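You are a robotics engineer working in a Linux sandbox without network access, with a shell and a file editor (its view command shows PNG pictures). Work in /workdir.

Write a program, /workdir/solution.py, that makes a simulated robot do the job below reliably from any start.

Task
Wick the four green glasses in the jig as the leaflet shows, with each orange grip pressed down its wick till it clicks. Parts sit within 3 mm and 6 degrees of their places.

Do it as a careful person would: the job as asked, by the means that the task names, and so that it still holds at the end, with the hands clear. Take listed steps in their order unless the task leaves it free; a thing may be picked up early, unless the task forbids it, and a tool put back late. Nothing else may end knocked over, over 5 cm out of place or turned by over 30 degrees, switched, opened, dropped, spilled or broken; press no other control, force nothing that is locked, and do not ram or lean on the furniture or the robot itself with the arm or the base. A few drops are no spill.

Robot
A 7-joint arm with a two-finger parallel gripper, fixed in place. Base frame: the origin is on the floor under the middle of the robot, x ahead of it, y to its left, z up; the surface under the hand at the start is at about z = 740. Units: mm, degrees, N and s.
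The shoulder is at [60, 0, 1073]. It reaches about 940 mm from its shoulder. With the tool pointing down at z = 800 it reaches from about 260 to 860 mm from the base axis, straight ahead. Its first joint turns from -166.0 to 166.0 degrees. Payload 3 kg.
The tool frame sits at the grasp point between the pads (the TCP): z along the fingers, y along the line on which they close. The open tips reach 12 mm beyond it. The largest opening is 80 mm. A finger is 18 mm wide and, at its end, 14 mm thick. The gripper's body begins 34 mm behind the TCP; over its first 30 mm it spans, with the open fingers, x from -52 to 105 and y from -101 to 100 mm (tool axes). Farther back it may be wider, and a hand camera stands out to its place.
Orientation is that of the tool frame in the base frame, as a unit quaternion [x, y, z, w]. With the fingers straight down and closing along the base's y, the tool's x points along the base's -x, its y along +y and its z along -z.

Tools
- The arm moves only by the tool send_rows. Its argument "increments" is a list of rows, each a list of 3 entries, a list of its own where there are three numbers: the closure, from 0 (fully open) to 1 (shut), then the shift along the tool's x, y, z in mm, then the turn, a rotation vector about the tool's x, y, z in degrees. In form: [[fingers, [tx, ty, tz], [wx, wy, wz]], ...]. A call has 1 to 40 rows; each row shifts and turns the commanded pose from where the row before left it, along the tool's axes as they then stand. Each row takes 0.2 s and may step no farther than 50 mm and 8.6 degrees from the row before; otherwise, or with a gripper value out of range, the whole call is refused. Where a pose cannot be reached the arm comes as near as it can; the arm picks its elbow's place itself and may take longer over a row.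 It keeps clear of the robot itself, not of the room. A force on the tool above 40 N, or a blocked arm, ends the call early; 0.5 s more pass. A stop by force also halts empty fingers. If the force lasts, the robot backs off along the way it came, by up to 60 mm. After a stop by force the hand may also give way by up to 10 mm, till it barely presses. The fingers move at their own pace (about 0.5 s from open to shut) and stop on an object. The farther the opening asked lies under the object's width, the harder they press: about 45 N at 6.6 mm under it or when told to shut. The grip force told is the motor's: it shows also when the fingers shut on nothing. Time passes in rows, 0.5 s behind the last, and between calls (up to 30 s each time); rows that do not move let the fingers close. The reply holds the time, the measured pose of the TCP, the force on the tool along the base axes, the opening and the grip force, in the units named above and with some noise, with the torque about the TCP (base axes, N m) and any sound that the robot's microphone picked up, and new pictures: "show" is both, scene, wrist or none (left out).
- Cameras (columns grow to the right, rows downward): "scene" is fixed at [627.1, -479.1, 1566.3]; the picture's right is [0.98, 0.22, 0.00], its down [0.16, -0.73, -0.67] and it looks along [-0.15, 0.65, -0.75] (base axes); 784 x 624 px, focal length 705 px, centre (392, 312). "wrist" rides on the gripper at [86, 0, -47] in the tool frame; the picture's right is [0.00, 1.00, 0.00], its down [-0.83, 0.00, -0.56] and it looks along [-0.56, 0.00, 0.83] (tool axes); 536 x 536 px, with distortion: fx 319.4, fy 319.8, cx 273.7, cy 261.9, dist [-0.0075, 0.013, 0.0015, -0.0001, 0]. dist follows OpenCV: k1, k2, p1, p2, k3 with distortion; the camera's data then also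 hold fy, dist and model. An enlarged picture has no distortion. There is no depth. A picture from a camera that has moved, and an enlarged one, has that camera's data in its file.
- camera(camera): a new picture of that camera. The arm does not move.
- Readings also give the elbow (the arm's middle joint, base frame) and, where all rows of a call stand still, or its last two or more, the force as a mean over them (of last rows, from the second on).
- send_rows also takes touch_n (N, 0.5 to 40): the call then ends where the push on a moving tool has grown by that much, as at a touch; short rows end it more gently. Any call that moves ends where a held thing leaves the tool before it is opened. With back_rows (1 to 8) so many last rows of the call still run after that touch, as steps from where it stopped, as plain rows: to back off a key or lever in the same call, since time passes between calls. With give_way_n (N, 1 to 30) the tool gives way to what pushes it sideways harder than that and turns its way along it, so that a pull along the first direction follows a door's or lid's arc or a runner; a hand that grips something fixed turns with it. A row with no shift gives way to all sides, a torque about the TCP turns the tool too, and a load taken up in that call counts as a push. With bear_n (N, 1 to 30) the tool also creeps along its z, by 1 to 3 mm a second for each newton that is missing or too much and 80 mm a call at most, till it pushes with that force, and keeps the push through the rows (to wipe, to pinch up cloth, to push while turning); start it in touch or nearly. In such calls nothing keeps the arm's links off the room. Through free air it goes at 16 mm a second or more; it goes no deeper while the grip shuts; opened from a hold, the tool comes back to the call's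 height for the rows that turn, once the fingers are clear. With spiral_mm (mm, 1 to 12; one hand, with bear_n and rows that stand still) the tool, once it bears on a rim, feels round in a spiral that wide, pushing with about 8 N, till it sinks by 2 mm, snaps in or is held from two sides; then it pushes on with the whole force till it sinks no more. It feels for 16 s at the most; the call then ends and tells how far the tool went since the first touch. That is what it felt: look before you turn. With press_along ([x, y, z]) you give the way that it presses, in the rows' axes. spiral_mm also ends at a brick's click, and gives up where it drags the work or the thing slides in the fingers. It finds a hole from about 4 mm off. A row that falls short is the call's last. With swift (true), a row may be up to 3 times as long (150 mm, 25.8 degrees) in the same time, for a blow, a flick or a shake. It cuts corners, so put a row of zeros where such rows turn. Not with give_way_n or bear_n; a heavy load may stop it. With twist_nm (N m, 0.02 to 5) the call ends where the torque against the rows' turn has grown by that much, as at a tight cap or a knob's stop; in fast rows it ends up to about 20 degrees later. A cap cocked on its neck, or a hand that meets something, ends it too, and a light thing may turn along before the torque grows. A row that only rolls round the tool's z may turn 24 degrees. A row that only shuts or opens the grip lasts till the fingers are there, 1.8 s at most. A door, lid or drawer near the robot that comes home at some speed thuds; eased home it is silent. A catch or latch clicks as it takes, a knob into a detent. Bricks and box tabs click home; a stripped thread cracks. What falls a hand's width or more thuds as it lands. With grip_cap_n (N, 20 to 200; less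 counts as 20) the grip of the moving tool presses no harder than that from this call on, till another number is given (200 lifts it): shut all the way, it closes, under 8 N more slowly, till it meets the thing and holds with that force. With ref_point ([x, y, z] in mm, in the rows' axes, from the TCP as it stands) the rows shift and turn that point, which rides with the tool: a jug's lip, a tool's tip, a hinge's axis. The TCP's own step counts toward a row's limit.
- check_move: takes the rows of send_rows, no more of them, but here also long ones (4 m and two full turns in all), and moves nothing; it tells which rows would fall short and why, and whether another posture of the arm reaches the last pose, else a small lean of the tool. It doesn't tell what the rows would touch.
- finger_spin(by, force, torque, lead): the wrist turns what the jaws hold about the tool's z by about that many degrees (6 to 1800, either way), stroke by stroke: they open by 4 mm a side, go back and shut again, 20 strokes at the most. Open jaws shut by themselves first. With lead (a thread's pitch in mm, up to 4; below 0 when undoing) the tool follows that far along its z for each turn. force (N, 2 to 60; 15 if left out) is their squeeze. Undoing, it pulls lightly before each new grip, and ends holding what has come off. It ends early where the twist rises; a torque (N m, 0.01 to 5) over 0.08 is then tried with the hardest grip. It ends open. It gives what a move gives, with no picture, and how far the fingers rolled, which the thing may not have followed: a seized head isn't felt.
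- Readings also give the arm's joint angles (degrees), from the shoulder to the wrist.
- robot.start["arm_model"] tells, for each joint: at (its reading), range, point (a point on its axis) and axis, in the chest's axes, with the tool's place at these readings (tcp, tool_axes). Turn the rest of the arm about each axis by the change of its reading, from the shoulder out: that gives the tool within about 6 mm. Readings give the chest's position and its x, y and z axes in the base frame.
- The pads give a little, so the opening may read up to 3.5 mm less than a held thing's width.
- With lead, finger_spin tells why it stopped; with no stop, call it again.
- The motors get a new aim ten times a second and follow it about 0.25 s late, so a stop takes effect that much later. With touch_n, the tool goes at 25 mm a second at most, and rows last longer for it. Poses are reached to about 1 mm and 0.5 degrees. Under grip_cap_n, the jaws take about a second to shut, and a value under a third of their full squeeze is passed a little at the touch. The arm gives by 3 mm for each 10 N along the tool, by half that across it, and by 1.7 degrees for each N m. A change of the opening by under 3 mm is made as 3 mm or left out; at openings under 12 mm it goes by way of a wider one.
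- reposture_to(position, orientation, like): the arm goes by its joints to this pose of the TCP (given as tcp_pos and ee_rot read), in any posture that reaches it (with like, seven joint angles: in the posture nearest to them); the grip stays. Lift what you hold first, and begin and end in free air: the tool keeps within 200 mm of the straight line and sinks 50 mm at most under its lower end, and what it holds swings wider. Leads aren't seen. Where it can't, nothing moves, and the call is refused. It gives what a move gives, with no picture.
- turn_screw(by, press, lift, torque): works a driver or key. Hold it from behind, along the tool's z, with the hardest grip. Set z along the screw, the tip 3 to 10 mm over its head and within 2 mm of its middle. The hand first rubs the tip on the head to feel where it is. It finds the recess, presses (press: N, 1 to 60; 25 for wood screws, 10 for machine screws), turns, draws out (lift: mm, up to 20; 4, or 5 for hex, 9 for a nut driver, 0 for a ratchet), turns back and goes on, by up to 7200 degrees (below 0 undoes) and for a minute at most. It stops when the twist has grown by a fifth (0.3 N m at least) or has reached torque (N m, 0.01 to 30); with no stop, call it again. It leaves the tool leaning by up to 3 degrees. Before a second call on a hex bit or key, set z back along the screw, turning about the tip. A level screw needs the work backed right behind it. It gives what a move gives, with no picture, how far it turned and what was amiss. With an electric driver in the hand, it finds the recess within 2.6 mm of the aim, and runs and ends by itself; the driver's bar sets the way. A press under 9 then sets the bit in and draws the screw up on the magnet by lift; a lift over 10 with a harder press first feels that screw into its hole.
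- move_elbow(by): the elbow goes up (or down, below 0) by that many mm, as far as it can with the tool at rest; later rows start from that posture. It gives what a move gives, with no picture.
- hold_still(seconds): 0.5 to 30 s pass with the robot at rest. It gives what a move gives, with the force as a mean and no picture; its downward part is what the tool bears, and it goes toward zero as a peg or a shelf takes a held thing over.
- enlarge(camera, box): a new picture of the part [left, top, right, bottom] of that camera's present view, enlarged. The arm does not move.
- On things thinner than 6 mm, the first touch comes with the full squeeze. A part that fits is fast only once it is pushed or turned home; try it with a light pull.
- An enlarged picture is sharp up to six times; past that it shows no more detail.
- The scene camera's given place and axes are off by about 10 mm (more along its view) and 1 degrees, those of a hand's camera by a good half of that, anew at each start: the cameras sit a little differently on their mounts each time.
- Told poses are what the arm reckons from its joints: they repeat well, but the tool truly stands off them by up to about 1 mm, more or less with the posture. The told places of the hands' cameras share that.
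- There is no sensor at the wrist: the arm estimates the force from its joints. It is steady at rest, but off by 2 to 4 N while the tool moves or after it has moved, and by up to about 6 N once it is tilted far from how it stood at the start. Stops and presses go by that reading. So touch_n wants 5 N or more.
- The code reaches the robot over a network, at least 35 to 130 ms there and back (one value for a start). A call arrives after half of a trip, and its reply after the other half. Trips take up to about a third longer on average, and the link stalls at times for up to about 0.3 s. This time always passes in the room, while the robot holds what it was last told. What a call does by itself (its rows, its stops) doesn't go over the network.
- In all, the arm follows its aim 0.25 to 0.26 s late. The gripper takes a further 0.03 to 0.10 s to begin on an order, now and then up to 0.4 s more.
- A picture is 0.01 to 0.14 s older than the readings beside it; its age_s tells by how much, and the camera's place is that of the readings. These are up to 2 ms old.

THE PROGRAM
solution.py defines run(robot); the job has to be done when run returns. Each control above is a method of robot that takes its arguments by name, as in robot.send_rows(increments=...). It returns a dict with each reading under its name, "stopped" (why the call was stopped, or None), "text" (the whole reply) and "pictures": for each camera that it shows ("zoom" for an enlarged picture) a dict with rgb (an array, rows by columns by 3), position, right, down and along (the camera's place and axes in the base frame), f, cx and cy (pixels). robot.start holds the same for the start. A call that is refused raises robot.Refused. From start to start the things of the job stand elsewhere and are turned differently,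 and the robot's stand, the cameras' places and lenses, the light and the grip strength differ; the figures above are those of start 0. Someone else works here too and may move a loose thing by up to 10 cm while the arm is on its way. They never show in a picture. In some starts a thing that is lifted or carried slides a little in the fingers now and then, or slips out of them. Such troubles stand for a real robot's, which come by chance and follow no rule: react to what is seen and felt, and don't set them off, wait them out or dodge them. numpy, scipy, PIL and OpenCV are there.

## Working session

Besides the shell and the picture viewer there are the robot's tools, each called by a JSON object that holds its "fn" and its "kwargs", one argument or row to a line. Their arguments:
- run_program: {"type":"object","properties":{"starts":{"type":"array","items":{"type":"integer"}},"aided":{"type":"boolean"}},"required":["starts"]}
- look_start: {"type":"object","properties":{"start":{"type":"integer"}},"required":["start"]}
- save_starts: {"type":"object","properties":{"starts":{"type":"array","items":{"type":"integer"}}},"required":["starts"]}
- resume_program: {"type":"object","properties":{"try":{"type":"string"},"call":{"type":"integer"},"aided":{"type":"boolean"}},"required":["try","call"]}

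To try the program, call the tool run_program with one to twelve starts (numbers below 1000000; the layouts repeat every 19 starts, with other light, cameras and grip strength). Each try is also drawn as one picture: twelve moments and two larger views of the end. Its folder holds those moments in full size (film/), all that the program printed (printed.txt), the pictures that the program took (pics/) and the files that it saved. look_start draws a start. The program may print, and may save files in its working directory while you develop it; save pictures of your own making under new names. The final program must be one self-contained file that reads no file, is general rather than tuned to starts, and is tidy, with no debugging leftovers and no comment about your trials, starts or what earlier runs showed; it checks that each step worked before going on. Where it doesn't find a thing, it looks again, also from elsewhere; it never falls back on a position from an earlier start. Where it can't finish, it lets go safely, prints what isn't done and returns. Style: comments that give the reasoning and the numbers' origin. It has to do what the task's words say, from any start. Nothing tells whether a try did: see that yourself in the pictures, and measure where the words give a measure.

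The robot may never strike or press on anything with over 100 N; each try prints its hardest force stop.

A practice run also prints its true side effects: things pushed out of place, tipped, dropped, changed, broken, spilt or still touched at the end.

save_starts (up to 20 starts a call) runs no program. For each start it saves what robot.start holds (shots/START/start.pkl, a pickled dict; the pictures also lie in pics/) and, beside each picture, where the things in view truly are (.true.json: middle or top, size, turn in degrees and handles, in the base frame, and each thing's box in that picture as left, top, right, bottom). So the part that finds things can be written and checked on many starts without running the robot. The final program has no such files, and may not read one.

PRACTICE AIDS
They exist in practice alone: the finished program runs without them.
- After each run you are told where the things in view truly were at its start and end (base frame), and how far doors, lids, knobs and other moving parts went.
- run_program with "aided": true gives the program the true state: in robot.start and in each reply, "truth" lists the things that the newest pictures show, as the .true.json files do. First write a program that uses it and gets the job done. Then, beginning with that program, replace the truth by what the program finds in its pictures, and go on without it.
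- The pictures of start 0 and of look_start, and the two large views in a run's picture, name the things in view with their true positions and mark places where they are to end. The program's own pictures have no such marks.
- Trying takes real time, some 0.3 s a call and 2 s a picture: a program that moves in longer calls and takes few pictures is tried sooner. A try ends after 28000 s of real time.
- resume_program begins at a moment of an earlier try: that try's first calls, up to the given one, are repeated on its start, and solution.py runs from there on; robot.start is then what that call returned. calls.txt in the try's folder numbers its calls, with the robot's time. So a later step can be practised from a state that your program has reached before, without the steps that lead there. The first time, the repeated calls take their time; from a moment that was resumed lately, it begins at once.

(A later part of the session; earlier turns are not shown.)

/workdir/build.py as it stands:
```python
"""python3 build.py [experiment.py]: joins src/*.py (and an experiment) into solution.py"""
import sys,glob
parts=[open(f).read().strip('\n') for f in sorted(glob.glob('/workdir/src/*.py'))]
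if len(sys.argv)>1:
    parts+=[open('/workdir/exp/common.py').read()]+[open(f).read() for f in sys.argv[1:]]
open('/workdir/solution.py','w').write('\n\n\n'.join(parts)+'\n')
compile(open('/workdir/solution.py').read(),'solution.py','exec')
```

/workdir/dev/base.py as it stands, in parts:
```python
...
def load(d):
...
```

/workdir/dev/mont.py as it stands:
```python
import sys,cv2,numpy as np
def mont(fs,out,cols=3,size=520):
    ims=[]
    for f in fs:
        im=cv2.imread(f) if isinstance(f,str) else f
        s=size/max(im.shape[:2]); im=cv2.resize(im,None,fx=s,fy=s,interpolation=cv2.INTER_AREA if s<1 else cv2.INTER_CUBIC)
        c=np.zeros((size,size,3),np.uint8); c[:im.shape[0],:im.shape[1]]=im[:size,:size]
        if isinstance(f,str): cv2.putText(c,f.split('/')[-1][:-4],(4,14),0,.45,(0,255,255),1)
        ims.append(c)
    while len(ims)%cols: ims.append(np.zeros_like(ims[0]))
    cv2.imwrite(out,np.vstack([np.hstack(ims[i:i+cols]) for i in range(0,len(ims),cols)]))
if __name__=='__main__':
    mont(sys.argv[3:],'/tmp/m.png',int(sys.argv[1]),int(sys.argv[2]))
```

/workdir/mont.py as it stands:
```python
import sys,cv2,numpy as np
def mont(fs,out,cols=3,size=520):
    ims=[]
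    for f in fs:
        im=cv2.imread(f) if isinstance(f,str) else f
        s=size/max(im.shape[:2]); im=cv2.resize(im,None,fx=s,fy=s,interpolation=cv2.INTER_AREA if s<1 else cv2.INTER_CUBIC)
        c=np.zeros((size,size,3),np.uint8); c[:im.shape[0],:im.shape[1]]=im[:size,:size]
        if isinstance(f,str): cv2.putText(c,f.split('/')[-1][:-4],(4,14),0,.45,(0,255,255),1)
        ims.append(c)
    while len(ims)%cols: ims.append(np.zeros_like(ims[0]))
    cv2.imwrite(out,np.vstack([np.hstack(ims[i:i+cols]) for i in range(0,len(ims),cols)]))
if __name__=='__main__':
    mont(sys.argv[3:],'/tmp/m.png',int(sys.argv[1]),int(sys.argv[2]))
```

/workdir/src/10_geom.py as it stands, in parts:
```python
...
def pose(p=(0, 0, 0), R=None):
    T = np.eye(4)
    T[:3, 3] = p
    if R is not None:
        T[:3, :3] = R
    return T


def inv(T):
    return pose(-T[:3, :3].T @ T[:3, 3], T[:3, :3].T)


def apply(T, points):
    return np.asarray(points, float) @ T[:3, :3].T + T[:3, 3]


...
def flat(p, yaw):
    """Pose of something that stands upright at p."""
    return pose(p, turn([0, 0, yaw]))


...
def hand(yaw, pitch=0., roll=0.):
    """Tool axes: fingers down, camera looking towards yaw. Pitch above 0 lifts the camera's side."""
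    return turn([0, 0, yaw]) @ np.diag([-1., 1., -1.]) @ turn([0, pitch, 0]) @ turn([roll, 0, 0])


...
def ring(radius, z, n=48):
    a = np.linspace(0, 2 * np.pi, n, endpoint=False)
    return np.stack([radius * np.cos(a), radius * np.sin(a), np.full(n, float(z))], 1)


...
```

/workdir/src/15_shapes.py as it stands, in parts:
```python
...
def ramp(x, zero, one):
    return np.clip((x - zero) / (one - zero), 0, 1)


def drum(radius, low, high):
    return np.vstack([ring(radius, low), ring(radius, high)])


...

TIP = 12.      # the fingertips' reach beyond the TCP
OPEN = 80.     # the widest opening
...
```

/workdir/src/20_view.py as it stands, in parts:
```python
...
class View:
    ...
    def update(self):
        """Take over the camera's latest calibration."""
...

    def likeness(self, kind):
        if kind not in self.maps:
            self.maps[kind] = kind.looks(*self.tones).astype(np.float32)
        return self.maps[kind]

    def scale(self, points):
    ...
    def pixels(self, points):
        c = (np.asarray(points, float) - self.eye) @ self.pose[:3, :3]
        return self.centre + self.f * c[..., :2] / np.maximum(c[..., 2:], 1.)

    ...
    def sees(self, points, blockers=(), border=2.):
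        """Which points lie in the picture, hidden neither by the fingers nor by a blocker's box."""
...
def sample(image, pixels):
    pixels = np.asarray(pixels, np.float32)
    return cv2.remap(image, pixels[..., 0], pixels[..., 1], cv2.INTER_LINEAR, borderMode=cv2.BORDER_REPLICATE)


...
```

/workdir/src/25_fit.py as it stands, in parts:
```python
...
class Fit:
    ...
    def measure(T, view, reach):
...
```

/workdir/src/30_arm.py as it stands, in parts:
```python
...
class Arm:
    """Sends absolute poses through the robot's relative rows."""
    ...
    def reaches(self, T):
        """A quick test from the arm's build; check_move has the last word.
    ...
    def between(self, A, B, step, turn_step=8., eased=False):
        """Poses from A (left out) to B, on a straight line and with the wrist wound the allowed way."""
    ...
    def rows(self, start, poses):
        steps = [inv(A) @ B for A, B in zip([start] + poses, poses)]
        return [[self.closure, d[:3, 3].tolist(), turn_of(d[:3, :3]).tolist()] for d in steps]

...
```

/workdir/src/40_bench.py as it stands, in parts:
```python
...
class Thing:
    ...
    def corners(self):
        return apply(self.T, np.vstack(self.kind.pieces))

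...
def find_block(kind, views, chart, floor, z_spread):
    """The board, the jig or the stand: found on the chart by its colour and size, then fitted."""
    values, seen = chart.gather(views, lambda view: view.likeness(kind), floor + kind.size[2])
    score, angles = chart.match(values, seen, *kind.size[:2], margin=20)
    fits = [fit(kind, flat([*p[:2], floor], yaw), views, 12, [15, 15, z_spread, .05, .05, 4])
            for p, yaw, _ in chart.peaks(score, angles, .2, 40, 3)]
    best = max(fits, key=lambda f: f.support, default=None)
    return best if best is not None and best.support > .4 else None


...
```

```bash
cd /workdir; cut -c1-230 runs/010_start12/printed.txt | grep -v '^chest\|^stopped\|allow a turn\|turn about'; python3 - <<'E'
import pickle
D=pickle.load(open('runs/010_start12/log.pkl','rb'))
print(set(k for n,a,q in D['log'] for k in q))
L=[q for n,a,q in D['log'] if a.get('touch_n')]
for q in L[3:6]: print('-----',q['text'])
E
python3 mont.py 7 260 $(ls runs/010_start12/pics/*zoom.png | tail -n +10)
```

```text
glass t 35.9 tcp [483.7 387.7 800. ] aim-tcp [-0.5  -0.38 -0.04] F [-1.2 -1.   0. ] w 51.2 24.4 None []
   truth [([483.0, 387.0, 783.0], 9.0, 0, [752.0, 814.0])]
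   truth [([416.0, 317.0, 828.0], 98.0, 0, [796.0, 859.0])]
down t 42.6 tcp [415.5 318.6 813.8] aim-tcp [0. 0. 0.] F [-3.7  1.5  0.7] w 51.2 24.3 stopped in row 8: the force on the tool changed by as much as was asked; the commanded pose now lies on the row's line, as far along as the tool
t: 42.6
tcp_pos: [415.5, 318.6, 813.8]
ee_rot: [0.924, -0.382, -0.001, 0.0]
ft_force: [-3.7, 1.5, 0.7]
torque: [-0.01, -0.38, 0.15]
gripper_width: 51.2
gripper_force: 24.3
joint angles: [25.9, 18.2, 14.1, 141.1, -11.8, 21.6, -84.7]
elbow: [209.0, 94.0, 1348.0]
still t 43.8 tcp [415.6 318.5 813.7] aim-tcp [-0.1  0.1  0.1] F [-3.4  1.4  0.1] w 51.2 24.3 None []
open t 44.7 tcp [415.6 318.5 813.7] aim-tcp [-0.1  0.1  0.1] F [-3.3  0.9  0.1] w 70.3 0.1 None []
   truth [([416.0, 318.0, 797.0], 99.0, 0, [766.0, 828.0])]
   truth [([622.0, 26.0, 805.0], -45.0, 0, [758.0, 853.0]), ([653.0, -5.0, 805.0], -45.0, 0, [758.0, 853.0])]
wick t 52.4 tcp [621.2  25.2 840.8] aim-tcp [ 0.48  0.4  -0.72] F [-3.1 -0.3 -1.6] w 2.0 24.1 None []
   truth [([622.0, 26.0, 805.0], -46.0, 0, [758.0, 853.0]), ([653.0, -5.0, 805.0], -45.0, 0, [758.0, 853.0])]
   truth [([415.0, 318.0, 841.0], -56.0, 0, [794.0, 889.0])]
down t 58.2 tcp [414.3 317.2 858.9] aim-tcp [0. 0. 0.] F [-2.6 -0.7  0.1] w 2.0 24.4 stopped in row 6: the force on the tool changed by as much as was asked; the commanded pose now lies on the row's line, as far along as the tool 
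   truth [([415.0, 317.0, 821.0], -67.0, 1, [773.0, 868.0])]
open t 59.3 tcp [414.3 317.2 858.8] aim-tcp [0.  0.  0.1] F [-2.7 -0.9 -0.2] w 19.9 0.2 None []
   truth [([415.0, 317.0, 820.0], -67.0, 0, [773.0, 868.0])]
   truth [([415.0, 317.0, 820.0], -67.0, 0, [773.0, 868.0])]
{'name': 'centring bar', 'centre': [651.0, 221.0, 759.0], 'size': [72.0, 16.0, 14.0], 'yaw': 126.0, 'tilt': 0, 'foot_top_z': [752.0, 766.0]}
   truth [([651.0, 221.0, 759.0], 126.0, 0, [752.0, 766.0])]
bar t 68.2 tcp [651.5 221.6 770.7] aim-tcp [-0.34 -0.36 -0.42] F [-2.3  0.2  0.2] w 15.4 23.4 None []
   truth [([651.0, 221.0, 759.0], 126.0, 0, [752.0, 766.0])]
   truth [([414.0, 317.0, 889.0], 45.0, 0, [882.0, 896.0])]
down t 76.4 tcp [414.9 318.1 841.2] aim-tcp [0. 0. 0.] F [-2.4  0.4  1.9] w 15.4 24.1 stopped in row 14: the force on the tool changed by as much as was asked; the commanded pose now lies on the row's line, as far along as the too
   truth [([414.0, 317.0, 830.0], 46.0, 0, [823.0, 837.0])]
open t 77.6 tcp [414.8 318.  841.3] aim-tcp [ 0.1  0.1 -0.1] F [-2.1  0.3  0.4] w 30.2 0.0 None []
   truth [([414.0, 317.0, 830.0], 45.0, 0, [823.0, 837.0])]
   truth [([414.0, 317.0, 830.0], 45.0, 0, [823.0, 837.0])]
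   truth [([415.0, 317.0, 820.0], -67.0, 0, [773.0, 868.0])]
{'name': 'wick grip', 'centre': [331.0, 188.0, 760.0], 'size': [15.0, 15.0, 16.0], 'yaw': -57.0, 'tilt': 0, 'foot_top_z': [752.0, 768.0]}
   truth [([331.0, 188.0, 760.0], -57.0, 0, [752.0, 768.0])]
grip t 85.0 tcp [331.  187.5 766.4] aim-tcp [0.04 0.3  0.36] F [-2.1 -1.2 -0.5] w 13.4 24.2 None []
   truth [([331.0, 188.0, 760.0], -57.0, 0, [752.0, 768.0])]
   truth [([415.0, 319.0, 894.0], -57.0, 0, [886.0, 902.0])]
down t 91.4 tcp [415.6 317.8 851.9] aim-tcp [0. 0. 0.] F [-3.8 -0.1  0.3] w 14.3 23.9 stopped in row 12: the force on the tool changed by as much as was asked; the commanded pose now lies on the row's line, as far along as the too
 about the tool's z of: [120.0, -250.0]
heard: snap
   truth [([415.0, 318.0, 845.0], -58.0, 0, [837.0, 853.0])]
down t 92.5 tcp [415.7 317.9 851.6] aim-tcp [0. 0. 0.] F [-3.4 -0.1  0.6] w 14.3 24.1 stopped in row 2: the force on the tool changed by as much as was asked; the commanded pose now lies on the row's line, as far along as the tool
   truth [([416.0, 318.0, 845.0], -58.0, 0, [837.0, 853.0])]
down t 93.7 tcp [415.7 318.6 851.2] aim-tcp [0. 0. 0.] F [-3.2 -0.3  1.2] w 14.3 24.3 stopped in row 3: the force on the tool changed by as much as was asked; the commanded pose now lies on the row's line, as far along as the tool
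   truth [([415.0, 319.0, 847.0], -59.0, 1, [838.0, 855.0])]
down t 95.2 tcp [415.6 318.6 849.7] aim-tcp [0. 0. 0.] F [-2.3  0.3  0.8] w 14.3 24.1 stopped in row 4: the force on the tool changed by as much as was asked; the commanded pose now lies on the row's line, as far along as the tool
   truth [([415.0, 319.0, 845.0], -59.0, 0, [837.0, 853.0])]
down t 96.6 tcp [416.2 318.5 849.4] aim-tcp [0. 0. 0.] F [-3.9 -0.4  3.3] w 14.3 24.6 stopped in row 3: the force on the tool changed by as much as was asked; the commanded pose now lies on the row's line, as far along as the tool
   truth [([416.0, 319.0, 845.0], -59.0, 0, [837.0, 853.0])]
open t 97.9 tcp [416.1 318.4 849.3] aim-tcp [0.1 0.1 0.1] F [-2.5  0.6 -1.5] w 30.2 0.0 None []
   truth [([416.0, 318.0, 845.0], -59.0, 0, [837.0, 853.0])]
{'1.00 times; it has an f, cx and cy of its own', 'chest axes', 'heard', 'gripper_width', 'torque', 'stopped in row 8', 't', 'ft_force', 'gripper_force', 'stopped in row 2', "joints allow a turn about the tool's z of", 'pictures', 'joint angles', 'text', 'truth', 'stopped in row 12', 'stopped', 'chest position', 'tcp_pos', 'ee_rot', 'elbow', 'stopped in row 14', 'stopped in row 6', 'mean force', 'stopped in row 3', 'stopped in row 4'}
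----- t: 91.4
tcp_pos: [415.6, 317.8, 851.9]
ee_rot: [-0.383, 0.924, -0.002, -0.001]
ft_force: [-3.8, -0.1, 0.3]
torque: [0.02, -0.17, 0.12]
gripper_width: 14.3
gripper_force: 23.9
joint angles: [14.5, 13.0, 25.7, 141.6, -12.6, 27.4, 5.9]
elbow: [189.9, 71.0, 1364.1]
joints allow a turn about the tool's z of: [120.0, -250.0]
chest position: [0.2, 0.0, 1072.9]
chest axes: [[1.0, 0.0, 0.0], [0.0, 1.0, 0.0], [0.0, 0.0, 1.0]]
heard: snap
stopped in row 12: the force on the tool changed by as much as was asked; the commanded pose now lies on the row's line, as far along as the tool got
----- t: 92.5
tcp_pos: [415.7, 317.9, 851.6]
ee_rot: [-0.383, 0.924, -0.002, 0.0]
ft_force: [-3.4, -0.1, 0.6]
torque: [0.07, -0.18, 0.17]
gripper_width: 14.3
gripper_force: 24.1
joint angles: [14.6, 13.0, 25.7, 141.7, -12.7, 27.3, 5.9]
elbow: [189.9, 71.0, 1364.1]
joints allow a turn about the tool's z of: [120.0, -250.0]
chest position: [0.2, 0.0, 1072.9]
chest axes: [[1.0, 0.0, 0.0], [0.0, 1.0, 0.0], [0.0, 0.0, 1.0]]
stopped in row 2: the force on the tool changed by as much as was asked; the commanded pose now lies on the row's line, as far along as the tool got
----- t: 93.7
tcp_pos: [415.7, 318.6, 851.2]
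ee_rot: [-0.383, 0.924, -0.002, 0.0]
ft_force: [-3.2, -0.3, 1.2]
torque: [0.04, -0.19, 0.12]
gripper_width: 14.3
gripper_force: 24.3
joint angles: [14.6, 13.2, 25.6, 141.6, -12.8, 27.2, 6.0]
elbow: [190.9, 71.1, 1364.0]
joints allow a turn about the tool's z of: [120.0, -250.0]
chest position: [0.1, 0.0, 1072.9]
chest axes: [[1.0, 0.0, 0.0], [0.0, 1.0, 0.0], [0.0, 0.0, 1.0]]
stopped in row 3: the force on the tool changed by as much as was asked; the commanded pose now lies on the row's line, as far along as the tool got
```

View /tmp/m.png

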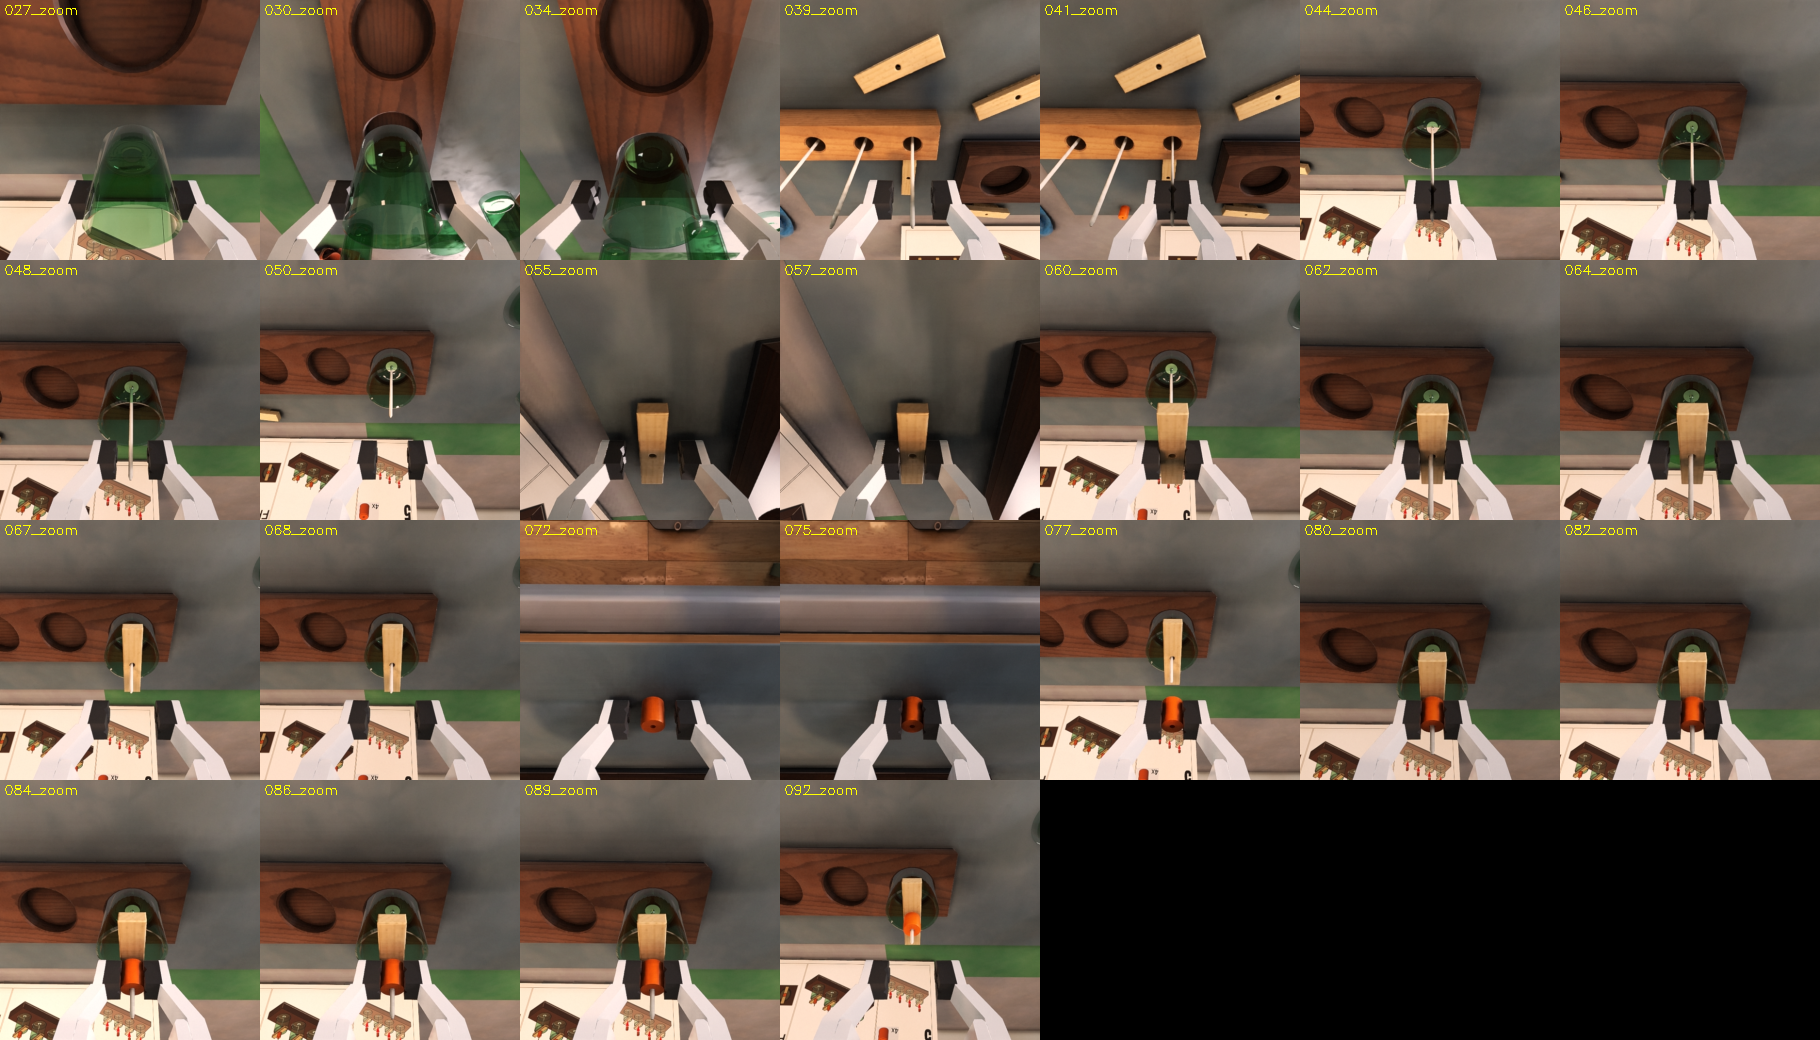

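```bash
cd /workdir; cat > /tmp/a.py <<'E'
exec(open('dev/base.py').read())
ims=[]
for d in sorted(glob.glob('runs/006_*')):
    eye,V,T,P=load(d)
    j=[t for t in T if 'jig' in t['name']][0]; J=flat(j['centre'][:2]+[0],j['yaw'])
    L=apply(inv(J),P)
    top=(abs(L[:,0])<168)&(abs(L[:,1])<38)&(abs(L[:,2]-780)<5)
    br=(L[:,0]>420)&(L[:,2]>750)&(L[:,2]<850); rr=(L[:,0]<-420)&(L[:,2]>750)&(L[:,2]<850)
    f=lambda m:(m.sum(),L[m].min(0).round(),np.percentile(L[m],95,axis=0).round()) if m.sum() else 0
    print(d[-2:],len(P),top.sum(),np.median(L[top,2]).round(2),f(br),f(rr))
st=pickle.load(open('shots/2/start.pkl','rb')); print(st['arm_model']['range'],st['arm_model']['at'],st['chest position'],st['tcp_pos'])
print(sorted(set((tuple(np.round(pickle.load(open(f'shots/{s}/start.pkl','rb'))['chest position'])) for s in range(19)))))
print([pickle.load(open(f'shots/{s}/start.pkl','rb'))['tcp_pos'] for s in range(19)])
E
python3 /tmp/a.py; grep -l check_move runs/*/calls.txt; cat > exp/e4.py <<'E'
def run(robot):
    arm=Arm(robot)
    for T in (pose((500,300,800),hand(45)),pose((900,100,770),hand(0)),pose((900,100,770),hand(180,25)),pose((330,188,770),hand(45,50))):
        P=arm.between(arm.aim,T,150,40)
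        r=robot.check_move(increments=arm.rows(arm.aim,P)); print(len(P),arm.reaches(T),{k:v for k,v in r.items()})
E
python3 build.py exp/e4.py
```

```text
20 993 117 780.34 (np.int64(1), array([476., 169., 751.]), array([476., 169., 751.])) (np.int64(1), array([-491.,  214.,  750.]), array([-491.,  214.,  750.]))
21 1567 139 779.5 (np.int64(3), array([468.,  72., 755.]), array([555., 205., 792.])) (np.int64(1), array([-546.,  105.,  769.]), array([-546.,  105.,  769.]))
22 1173 109 779.55 (np.int64(1), array([523., 136., 826.]), array([523., 136., 826.])) 0
23 1534 141 779.14 (np.int64(1), array([543., 232., 768.]), array([543., 232., 768.])) 0
24 1314 137 778.64 (np.int64(1), array([523., 136., 823.]), array([523., 136., 823.])) (np.int64(2), array([-500.,  194.,  752.]), array([-495.,  201.,  771.]))
25 1258 273 779.45 (np.int64(1), array([505., 204., 795.]), array([505., 204., 795.])) 0
26 1395 143 779.29 0 (np.int64(3), array([-522.,  212.,  751.]), array([-492.,  237.,  752.]))
27 1397 139 779.52 (np.int64(2), array([465., 167., 754.]), array([544., 230., 766.])) (np.int64(1), array([-520.,  232.,  755.]), array([-520.,  232.,  755.]))
28 1221 173 777.95 (np.int64(12), array([500.,  65., 758.]), array([560., 161., 837.])) 0
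29 1125 153 780.1 (np.int64(4), array([509.,  60., 761.]), array([542.,  85., 798.])) 0
30 1746 218 779.05 0 (np.int64(1), array([-499.,  222.,  754.]), array([-499.,  222.,  754.]))
32 1769 177 779.54 (np.int64(3), array([449., 162., 752.]), array([504., 207., 791.])) (np.int64(1), array([-526.,  222.,  787.]), array([-526.,  222.,  787.]))
[[-164.0, 164.0], [-99.0, 99.0], [-164.0, 164.0], [6.0, 174.0], [-164.0, 164.0], [-33.0, 179.0], [-209.0, 119.0]] [47.07, -18.76, 0.0, 136.73, 0.03, 62.0, 47.11] [0.1, 0.1, 1073.0] [361.2, 324.2, 1084.6]
[(np.float64(0.0), np.float64(0.0), np.float64(1073.0))]
[[378.3, 304.1, 1100.2], [320.8, 458.4, 1096.4], [361.2, 324.2, 1084.6], [284.6, 413.8, 1029.3], [420.1, 338.5, 1040.9], [461.7, 269.2, 1083.3], [413.3, 168.1, 1094.7], [237.3, 402.1, 1088.2], [426.7, 249.7, 1080.8], [235.6, 460.0, 1003.8], [445.1, 211.4, 1008.3], [383.7, 214.3, 1058.8], [455.4, 12.8, 1034.6], [400.9, -190.4, 1048.7], [383.9, 122.1, 1029.8], [373.8, 316.2, 1002.7], [468.5, -127.0, 1043.5], [426.6, 147.6, 1045.4], [429.8, 219.9, 1029.7]]
```

{"fn": "run_program", "kwargs": {
  "starts": [12],
  "aided": true
}}

```text
start 12: the program ran to its end; ended at 0 s after 4 calls; force stops 0; side effects: none; picture: runs/011_start12/film.png
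truly, at the start (base frame, mm): wicking jig middle [502.0, 231.0, 766.0], turned -45.0 degrees; candle glass middle [251.0, 380.0, 783.0], turned 26.0 degrees; candle glass middle [483.0, 387.0, 783.0], turned 9.0 degrees; candle glass middle [293.0, 526.0, 783.0], turned -133.0 degrees; candle glass middle [192.0, 305.0, 783.0], turned 178.0 degrees; waxed wick middle [622.0, 26.0, 805.0], turned -45.0 degrees; waxed wick middle [653.0, -5.0, 805.0], turned -45.0 degrees; waxed wick middle [684.0, -36.0, 805.0], turned -45.0 degrees; waxed wick middle [715.0, -67.0, 805.0], turned -45.0 degrees; centring bar middle [675.0, 72.0, 759.0], turned 41.0 degrees; centring bar middle [651.0, 221.0, 759.0], turned 126.0 degrees; centring bar middle [585.0, -26.0, 759.0], turned 159.0 degrees; centring bar middle [530.0, 64.0, 759.0], turned 163.0 degrees; wick grip middle [331.0, 188.0, 760.0], turned -57.0 degrees; wick grip middle [403.0, 83.0, 760.0], turned 78.0 degrees; wick grip middle [484.0, -4.0, 760.0], turned -21.0 degrees
truly, at the end (base frame, mm): wicking jig middle [502.0, 231.0, 766.0], turned -45.0 degrees; candle glass middle [251.0, 380.0, 783.0], turned 26.0 degrees; candle glass middle [483.0, 387.0, 783.0], turned 9.0 degrees; candle glass middle [293.0, 526.0, 783.0], turned -133.0 degrees; candle glass middle [192.0, 305.0, 783.0], turned 178.0 degrees; waxed wick middle [622.0, 26.0, 805.0], turned -45.0 degrees; waxed wick middle [653.0, -5.0, 805.0], turned -45.0 degrees; waxed wick middle [684.0, -36.0, 805.0], turned -45.0 degrees; waxed wick middle [715.0, -67.0, 805.0], turned -45.0 degrees; centring bar middle [675.0, 72.0, 759.0], turned 41.0 degrees; centring bar middle [651.0, 221.0, 759.0], turned 126.0 degrees; centring bar middle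 [585.0, -26.0, 759.0], turned 159.0 degrees; centring bar middle [530.0, 64.0, 759.0], turned 163.0 degrees; wick grip middle [331.0, 188.0, 760.0], turned -57.0 degrees; wick grip middle [403.0, 83.0, 760.0], turned 78.0 degrees; wick grip middle [484.0, -4.0, 760.0], turned -21.0 degrees
 grip', 'centre': [484.0, -4.0, 760.0], 'size': [15.0, 15.0, 16.0], 'yaw': -21.0, 'tilt': 0, 'foot_top_z': [752.0, 768.0]}], 'pictures': {}}
3 True {'stopped': None, 'text': 'every row is in reach', 'every row is in reach': '', 'truth': [{'name': 'wicking jig', 'centre': [502.0, 231.0, 766.0], 'size': [345.0, 85.0, 28.0], 'yaw': -45.0, 'tilt': 0, 'foot_top_z': [752.0, 780.0]}, {'name': 'candle glass', 'centre': [251.0, 380.0, 783.0], 'size': [52.0, 52.0, 62.0], 'yaw': 26.0, 'tilt': 0, 'foot_top_z': [752.0, 814.0]}, {'name': 'candle glass', 'centre': [483.0, 387.0, 783.0], 'size': [52.0, 52.0, 62.0], 'yaw': 9.0, 'tilt': 0, 'foot_top_z': [752.0, 814.0]}, {'name': 'candle glass', 'centre': [293.0, 526.0, 783.0], 'size': [52.0, 52.0, 62.0], 'yaw': -133.0, 'tilt': 0, 'foot_top_z': [752.0, 814.0]}, {'name': 'candle glass', 'centre': [192.0, 305.0, 783.0], 'size': [52.0, 52.0, 62.0], 'yaw': 178.0, 'tilt': 0, 'foot_top_z': [752.0, 814.0]}, {'name': 'waxed wick', 'centre': [622.0, 26.0, 805.0], 'size': [15.0, 15.0, 95.0], 'yaw': -45.0, 'tilt': 0, 'foot_top_z': [758.0, 853.0]}, {'name': 'waxed wick', 'centre': [653.0, -5.0, 805.0], 'size': [15.0, 15.0, 95.0], 'yaw': -45.0, 'tilt': 0, 'foot_top_z': [758.0, 853.0]}, {'name': 'waxed wick', 'centre': [684.0, -36.0, 805.0], 'size': [15.0, 15.0, 95.0], 'yaw': -45.0, 'tilt': 0, 'foot_top_z': [758.0, 853.0]}, {'name': 'waxed wick', 'centre': [715.0, -67.0, 805.0], 'size': [15.0, 15.0, 95.0], 'yaw': -45.0, 'tilt': 0, 'foot_top_z': [758.0, 853.0]}, {'name':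 'centring bar', 'centre': [675.0, 72.0, 759.0], 'size': [72.0, 16.0, 14.0], 'yaw': 41.0, 'tilt': 0, 'foot_top_z': [752.0, 766.0]}, {'name': 'centring bar', 'centre': [651.0, 221.0, 759.0], 'size': [72.0, 16.0, 14.0], 'yaw': 126.0, 'tilt': 0, 'foot_top_z': [752.0, 766.0]}, {'name': 'centring bar', 'centre': [585.0, -26.0, 759.0], 'size': [72.0, 16.0, 14.0], 'yaw': 159.0, 'tilt': 0, 'foot_top_z': [752.0, 766.0]}, {'name': 'centring bar', 'centre': [530.0, 64.0, 759.0], 'size': [72.0, 16.0, 14.0], 'yaw': 163.0, 'tilt': 0, 'foot_top_z': [752.0, 766.0]}, {'name': 'wick grip', 'centre': [331.0, 188.0, 760.0], 'size': [15.0, 15.0, 16.0], 'yaw': -57.0, 'tilt': 0, 'foot_top_z': [752.0, 768.0]}, {'name': 'wick grip', 'centre': [403.0, 83.0, 760.0], 'size': [15.0, 15.0, 16.0], 'yaw': 78.0, 'tilt': 0, 'foot_top_z': [752.0, 768.0]}, {'name': 'wick grip', 'centre': [484.0, -4.0, 760.0], 'size': [15.0, 15.0, 16.0], 'yaw': -21.0, 'tilt': 0, 'foot_top_z': [752.0, 768.0]}], 'pictures': {}}
```

```bash
cd /workdir; sed "s/'truth'.*//" runs/011_start12/printed.txt | cut -c1-700
```

```text
3 True {'stopped': None, 'text': 'every row is in reach', 'every row is in reach': '', 
4 False {'stopped': None, 'text': 'would fall short: row 4 (row 4: the arm is stretched; short by 49.0 mm and 0.0 degrees; no clear posture reaches the last pose from here)', 'would fall short': 'row 4 (row 4: the arm is stretched; short by 49.0 mm and 0.0 degrees; no clear posture reaches the last pose from here)', 
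6 True {'stopped': None, 'text': 'every row is in reach', 'every row is in reach': '', 
3 True {'stopped': None, 'text': 'every row is in reach', 'every row is in reach': '', 
```

```bash
cd /workdir; python3 - <<'E'
import re
s=open('src/15_shapes.py').read()
a=s.index('def drum'); b=s.index('TIP = 12.')
new='''def drum(radius, low, high, top_radius=None):
    return np.vstack([ring(radius, low), ring(top_radius or radius, high)])


def block(length, width, low, high):
    return corners((-length / 2, -width / 2, low), (length / 2, width / 2, high))


class Kind:
    """A sort of thing: its convex pieces, its holes (middle, radius, side), and two measures of how much
    a pixel's tones look like it: looks rises across its edge, stands_out tells it from all else (0 to 1)."""

    def __init__(self, name, size, pieces, looks, holes=(), stands_out=None):
        self.name, self.size, self.pieces, self.holes = name, size, pieces, holes
        self.looks, self.stands_out = looks, stands_out or looks
        self.round = size[0] == size[1]
        self.middle = np.array([0, 0, size[2] / 2])
        self.boxes = np.array([(piece.min(0), piece.max(0)) for piece in pieces])
        self.skin = np.vstack([skin_of(piece) for piece in pieces])


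def skin_of(piece, gap=3.5):
    """Points on the surface of a block or drum, for clearance checks."""
    low, high = piece.min(0), piece.max(0)
    gap = max(gap, (high - low).max() / 70)
    axes = [np.linspace(a, b, int(np.ceil((b - a) / gap)) + 1) for a, b in zip(low, high)]
    grid = np.stack(np.meshgrid(*axes, indexing='ij'), -1).reshape(-1, 3)
    if len(piece) == 8:
        return grid[((grid == low) | (grid == high)).any(1)]
    lids = grid[((grid[:, 2] == low[2]) | (grid[:, 2] == high[2])) & (np.hypot(grid[:, 0], grid[:, 1]) < high[0])]
    return np.vstack([lids] + [ring(high[0], z, max(6, int(7 * high[0] / gap))) for z in axes[2]])


POCKETS = 82. * np.array([-1.5, -.5, .5, 1.5])      # along the jig
STAND_HOLES = 44. * np.array([-1.5, -.5, .5, 1.5])
STAND_FLOOR = 6.                                    # where a wick's tab rests in the stand
BAR_STEP = 5.                                       # the step under a bar, which drops into the glass

# Tones are natural logs against the grey board: red = R/G, blue = B/G, light = G. The limits lie
# about half way between each material and its neighbours (red, blue, light):
# jig .5 -.3 -.3; stand .35 -.5 .5; bar .13 -.3 .8; grip .65 -1.3 .3; table .13 0 .4; mat -.4 0 .3.
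BOARD = Kind('board', (800, 330, 12), [block(800, 330, 11.9, 12)],
             lambda red, blue, light: ramp(abs(red + .02), .14, .05) * ramp(light, .9, .6))
JIG = Kind('jig', (345, 85, 28), [block(345, 85, 2, 28)],
           lambda red, blue, light: ramp(red, .15, .35) * ramp(light, .7, .3) * ramp(blue, -.9, -.6),
           [((x, 0, 26), 26, 1) for x in POCKETS])
STAND = Kind('stand', (180, 42, 32), [block(180, 42, 0, 32)],
             lambda red, blue, light: ramp(red, .1, .25) * ramp(blue, -.15, -.35) * ramp(light, -.7, -.3),
             [((x, 0, 31), 8.7, 1) for x in STAND_HOLES])
# Glass takes red and light away from whatever lies behind it.
GLASS = Kind('glass', (52, 52, 62), [drum(25, 0, 62, 26)],
             lambda red, blue, light: -(light + red) / .15,
             stands_out=lambda red, blue, light: ramp(red, -.1, -.3) * ramp(light, .15, -.15))
WICK = Kind('wick', (15, 15, 95), [drum(1.5, 4, 92), drum(7.5, 0, 1), drum(1.5, 92, 95, .7)],
            lambda red, blue, light: (light + blue) / .25)
BAR = Kind('bar', (72, 16, 14),
           [block(72, 16, BAR_STEP, 14), np.vstack([block(41, 15.5, 0, 5)[1::2], block(38, 13, 0, 5)[::2]])],
           lambda red, blue, light: ramp(blue, -.06, -.18) * ramp(red, -.08, 0) * ramp(red + blue, .1, -.03)
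           * ramp(red, .55, .42),
           [((0, 0, 14), 2.1, 1), ((0, 0, 0), 5.7, -1)])
GRIP = Kind('grip', (15, 15, 16), [drum(7.5, 0, 16)],
            lambda red, blue, light: ramp(red - blue, .6, 1.4),
            [((0, 0, 16), 1.7, 1), ((0, 0, 0), 5.2, -1)])

# How high each part's underside ends above the jig's, in the leaflet's order: the pocket's floor,
# the recess in the glass's floor, the glass's rim less the bar's step, the bar's top.
SEATS = {GLASS: 14., WICK: 21., BAR: 71., GRIP: 85.}

'''
open('src/15_shapes.py','w').write(s[:a]+new+s[b:])
s=open('src/20_view.py').read()
s=s.replace('''    def likeness(self, kind):
        if kind not in self.maps:
            self.maps[kind] = kind.looks(*self.tones).astype(np.float32)
        return self.maps[kind]
''','''    def rated(self, measure):
        """The picture under one of a kind's measures."""
        if measure not in self.maps:
            self.maps[measure] = measure(*self.tones).astype(np.float32)
        return self.maps[measure]
''')
open('src/20_view.py','w').write(s)
s=open('src/25_fit.py').read()
s=s.replace('view.likeness(kind)','view.rated(kind.looks)')
open('src/25_fit.py','w').write(s)
s=open('src/40_bench.py').read()
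s=s.replace('view.likeness(kind)','view.rated(kind.looks)')
open('src/40_bench.py','w').write(s)
E
cat > /tmp/a.py <<'E'
exec(open('dev/log.py').read())
def grey(V,J):
    g=apply(J,np.stack(np.meshgrid(np.arange(-380,380,10.),np.arange(-180,110,10.),[752.]),-1).reshape(-1,1,3))
    return np.median(np.vstack([sample(v.smooth,v.pixels(g))[v.sees(g)] for v in V]),0)
rows=[]
def show(v):
    return np.hstack([v.rgb[:,:,::-1]]+[cv2.cvtColor((v.rated(k.stands_out)*255).astype(np.uint8),cv2.COLOR_GRAY2BGR) for k in (BAR,)])
for d in sorted(glob.glob('runs/006_*')):
    eye,V,T,P=load(d)
    j=[t for t in T if 'jig' in t['name']][0]; J=flat(j['centre'][:2]+[0],j['yaw'])
    eye.grey=grey(V[1:5],J); print(d[-2:],eye.grey,[grey([v],J).round().tolist() for v in V[1:5]])
    for v in V: v.update()
    f=lambda v,k:cv2.cvtColor((v.rated(k.stands_out)*255).astype(np.uint8),cv2.COLOR_GRAY2BGR)
    if len(rows)<24: rows+=[V[4].rgb[:,:,::-1].copy(),f(V[4],BAR),V[1].rgb[:,:,::-1].copy(),f(V[1],GLASS)]
mont(rows,'/tmp/m.png',8,220)
E
python3 /tmp/a.py
```

```text
20 [101.76 103.69  90.86] [[96.0, 100.0, 90.0], [105.0, 108.0, 97.0], [104.0, 104.0, 89.0], [101.0, 102.0, 87.0]]
21 [69.71 67.46 59.51] [[69.0, 69.0, 62.0], [71.0, 69.0, 62.0], [69.0, 65.0, 57.0], [70.0, 65.0, 57.0]]
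22 [89.28 89.56 77.55] [[89.0, 92.0, 84.0], [95.0, 98.0, 88.0], [85.0, 84.0, 69.0], [90.0, 89.0, 73.0]]
23 [92.21 89.13 82.1 ] [[87.0, 84.0, 81.0], [90.0, 88.0, 82.0], [102.0, 95.0, 85.0], [96.0, 91.0, 81.0]]
24 [93.61 94.45 86.53] [[92.0, 94.0, 87.0], [96.0, 96.0, 91.0], [92.0, 91.0, 82.0], [98.0, 98.0, 85.0]]
25 [105.66 106.68  95.21] [[102.0, 106.0, 98.0], [110.0, 113.0, 102.0], [105.0, 104.0, 90.0], [104.0, 104.0, 88.0]]
26 [101.42 101.78 102.54] [[94.0, 97.0, 99.0], [97.0, 99.0, 102.0], [113.0, 110.0, 110.0], [103.0, 104.0, 101.0]]
27 [94.09 90.64 76.  ] [[97.0, 96.0, 82.0], [88.0, 86.0, 73.0], [98.0, 94.0, 78.0], [95.0, 90.0, 74.0]]
28 [82.32 79.15 70.37] [[106.0, 103.0, 94.0], [72.0, 70.0, 63.0], [79.0, 77.0, 68.0], [100.0, 100.0, 87.0]]
29 [123.16 125.83 114.29] [[122.0, 126.0, 117.0], [124.0, 128.0, 119.0], [122.0, 120.0, 106.0], [127.0, 128.0, 113.0]]
30 [118.78 111.71  97.9 ] [[124.0, 119.0, 106.0], [116.0, 111.0, 100.0], [115.0, 105.0, 88.0], [130.0, 122.0, 103.0]]
32 [114.19 107.63  95.29] [[109.0, 105.0, 95.0], [116.0, 111.0, 100.0], [114.0, 106.0, 92.0], [118.0, 109.0, 95.0]]
```

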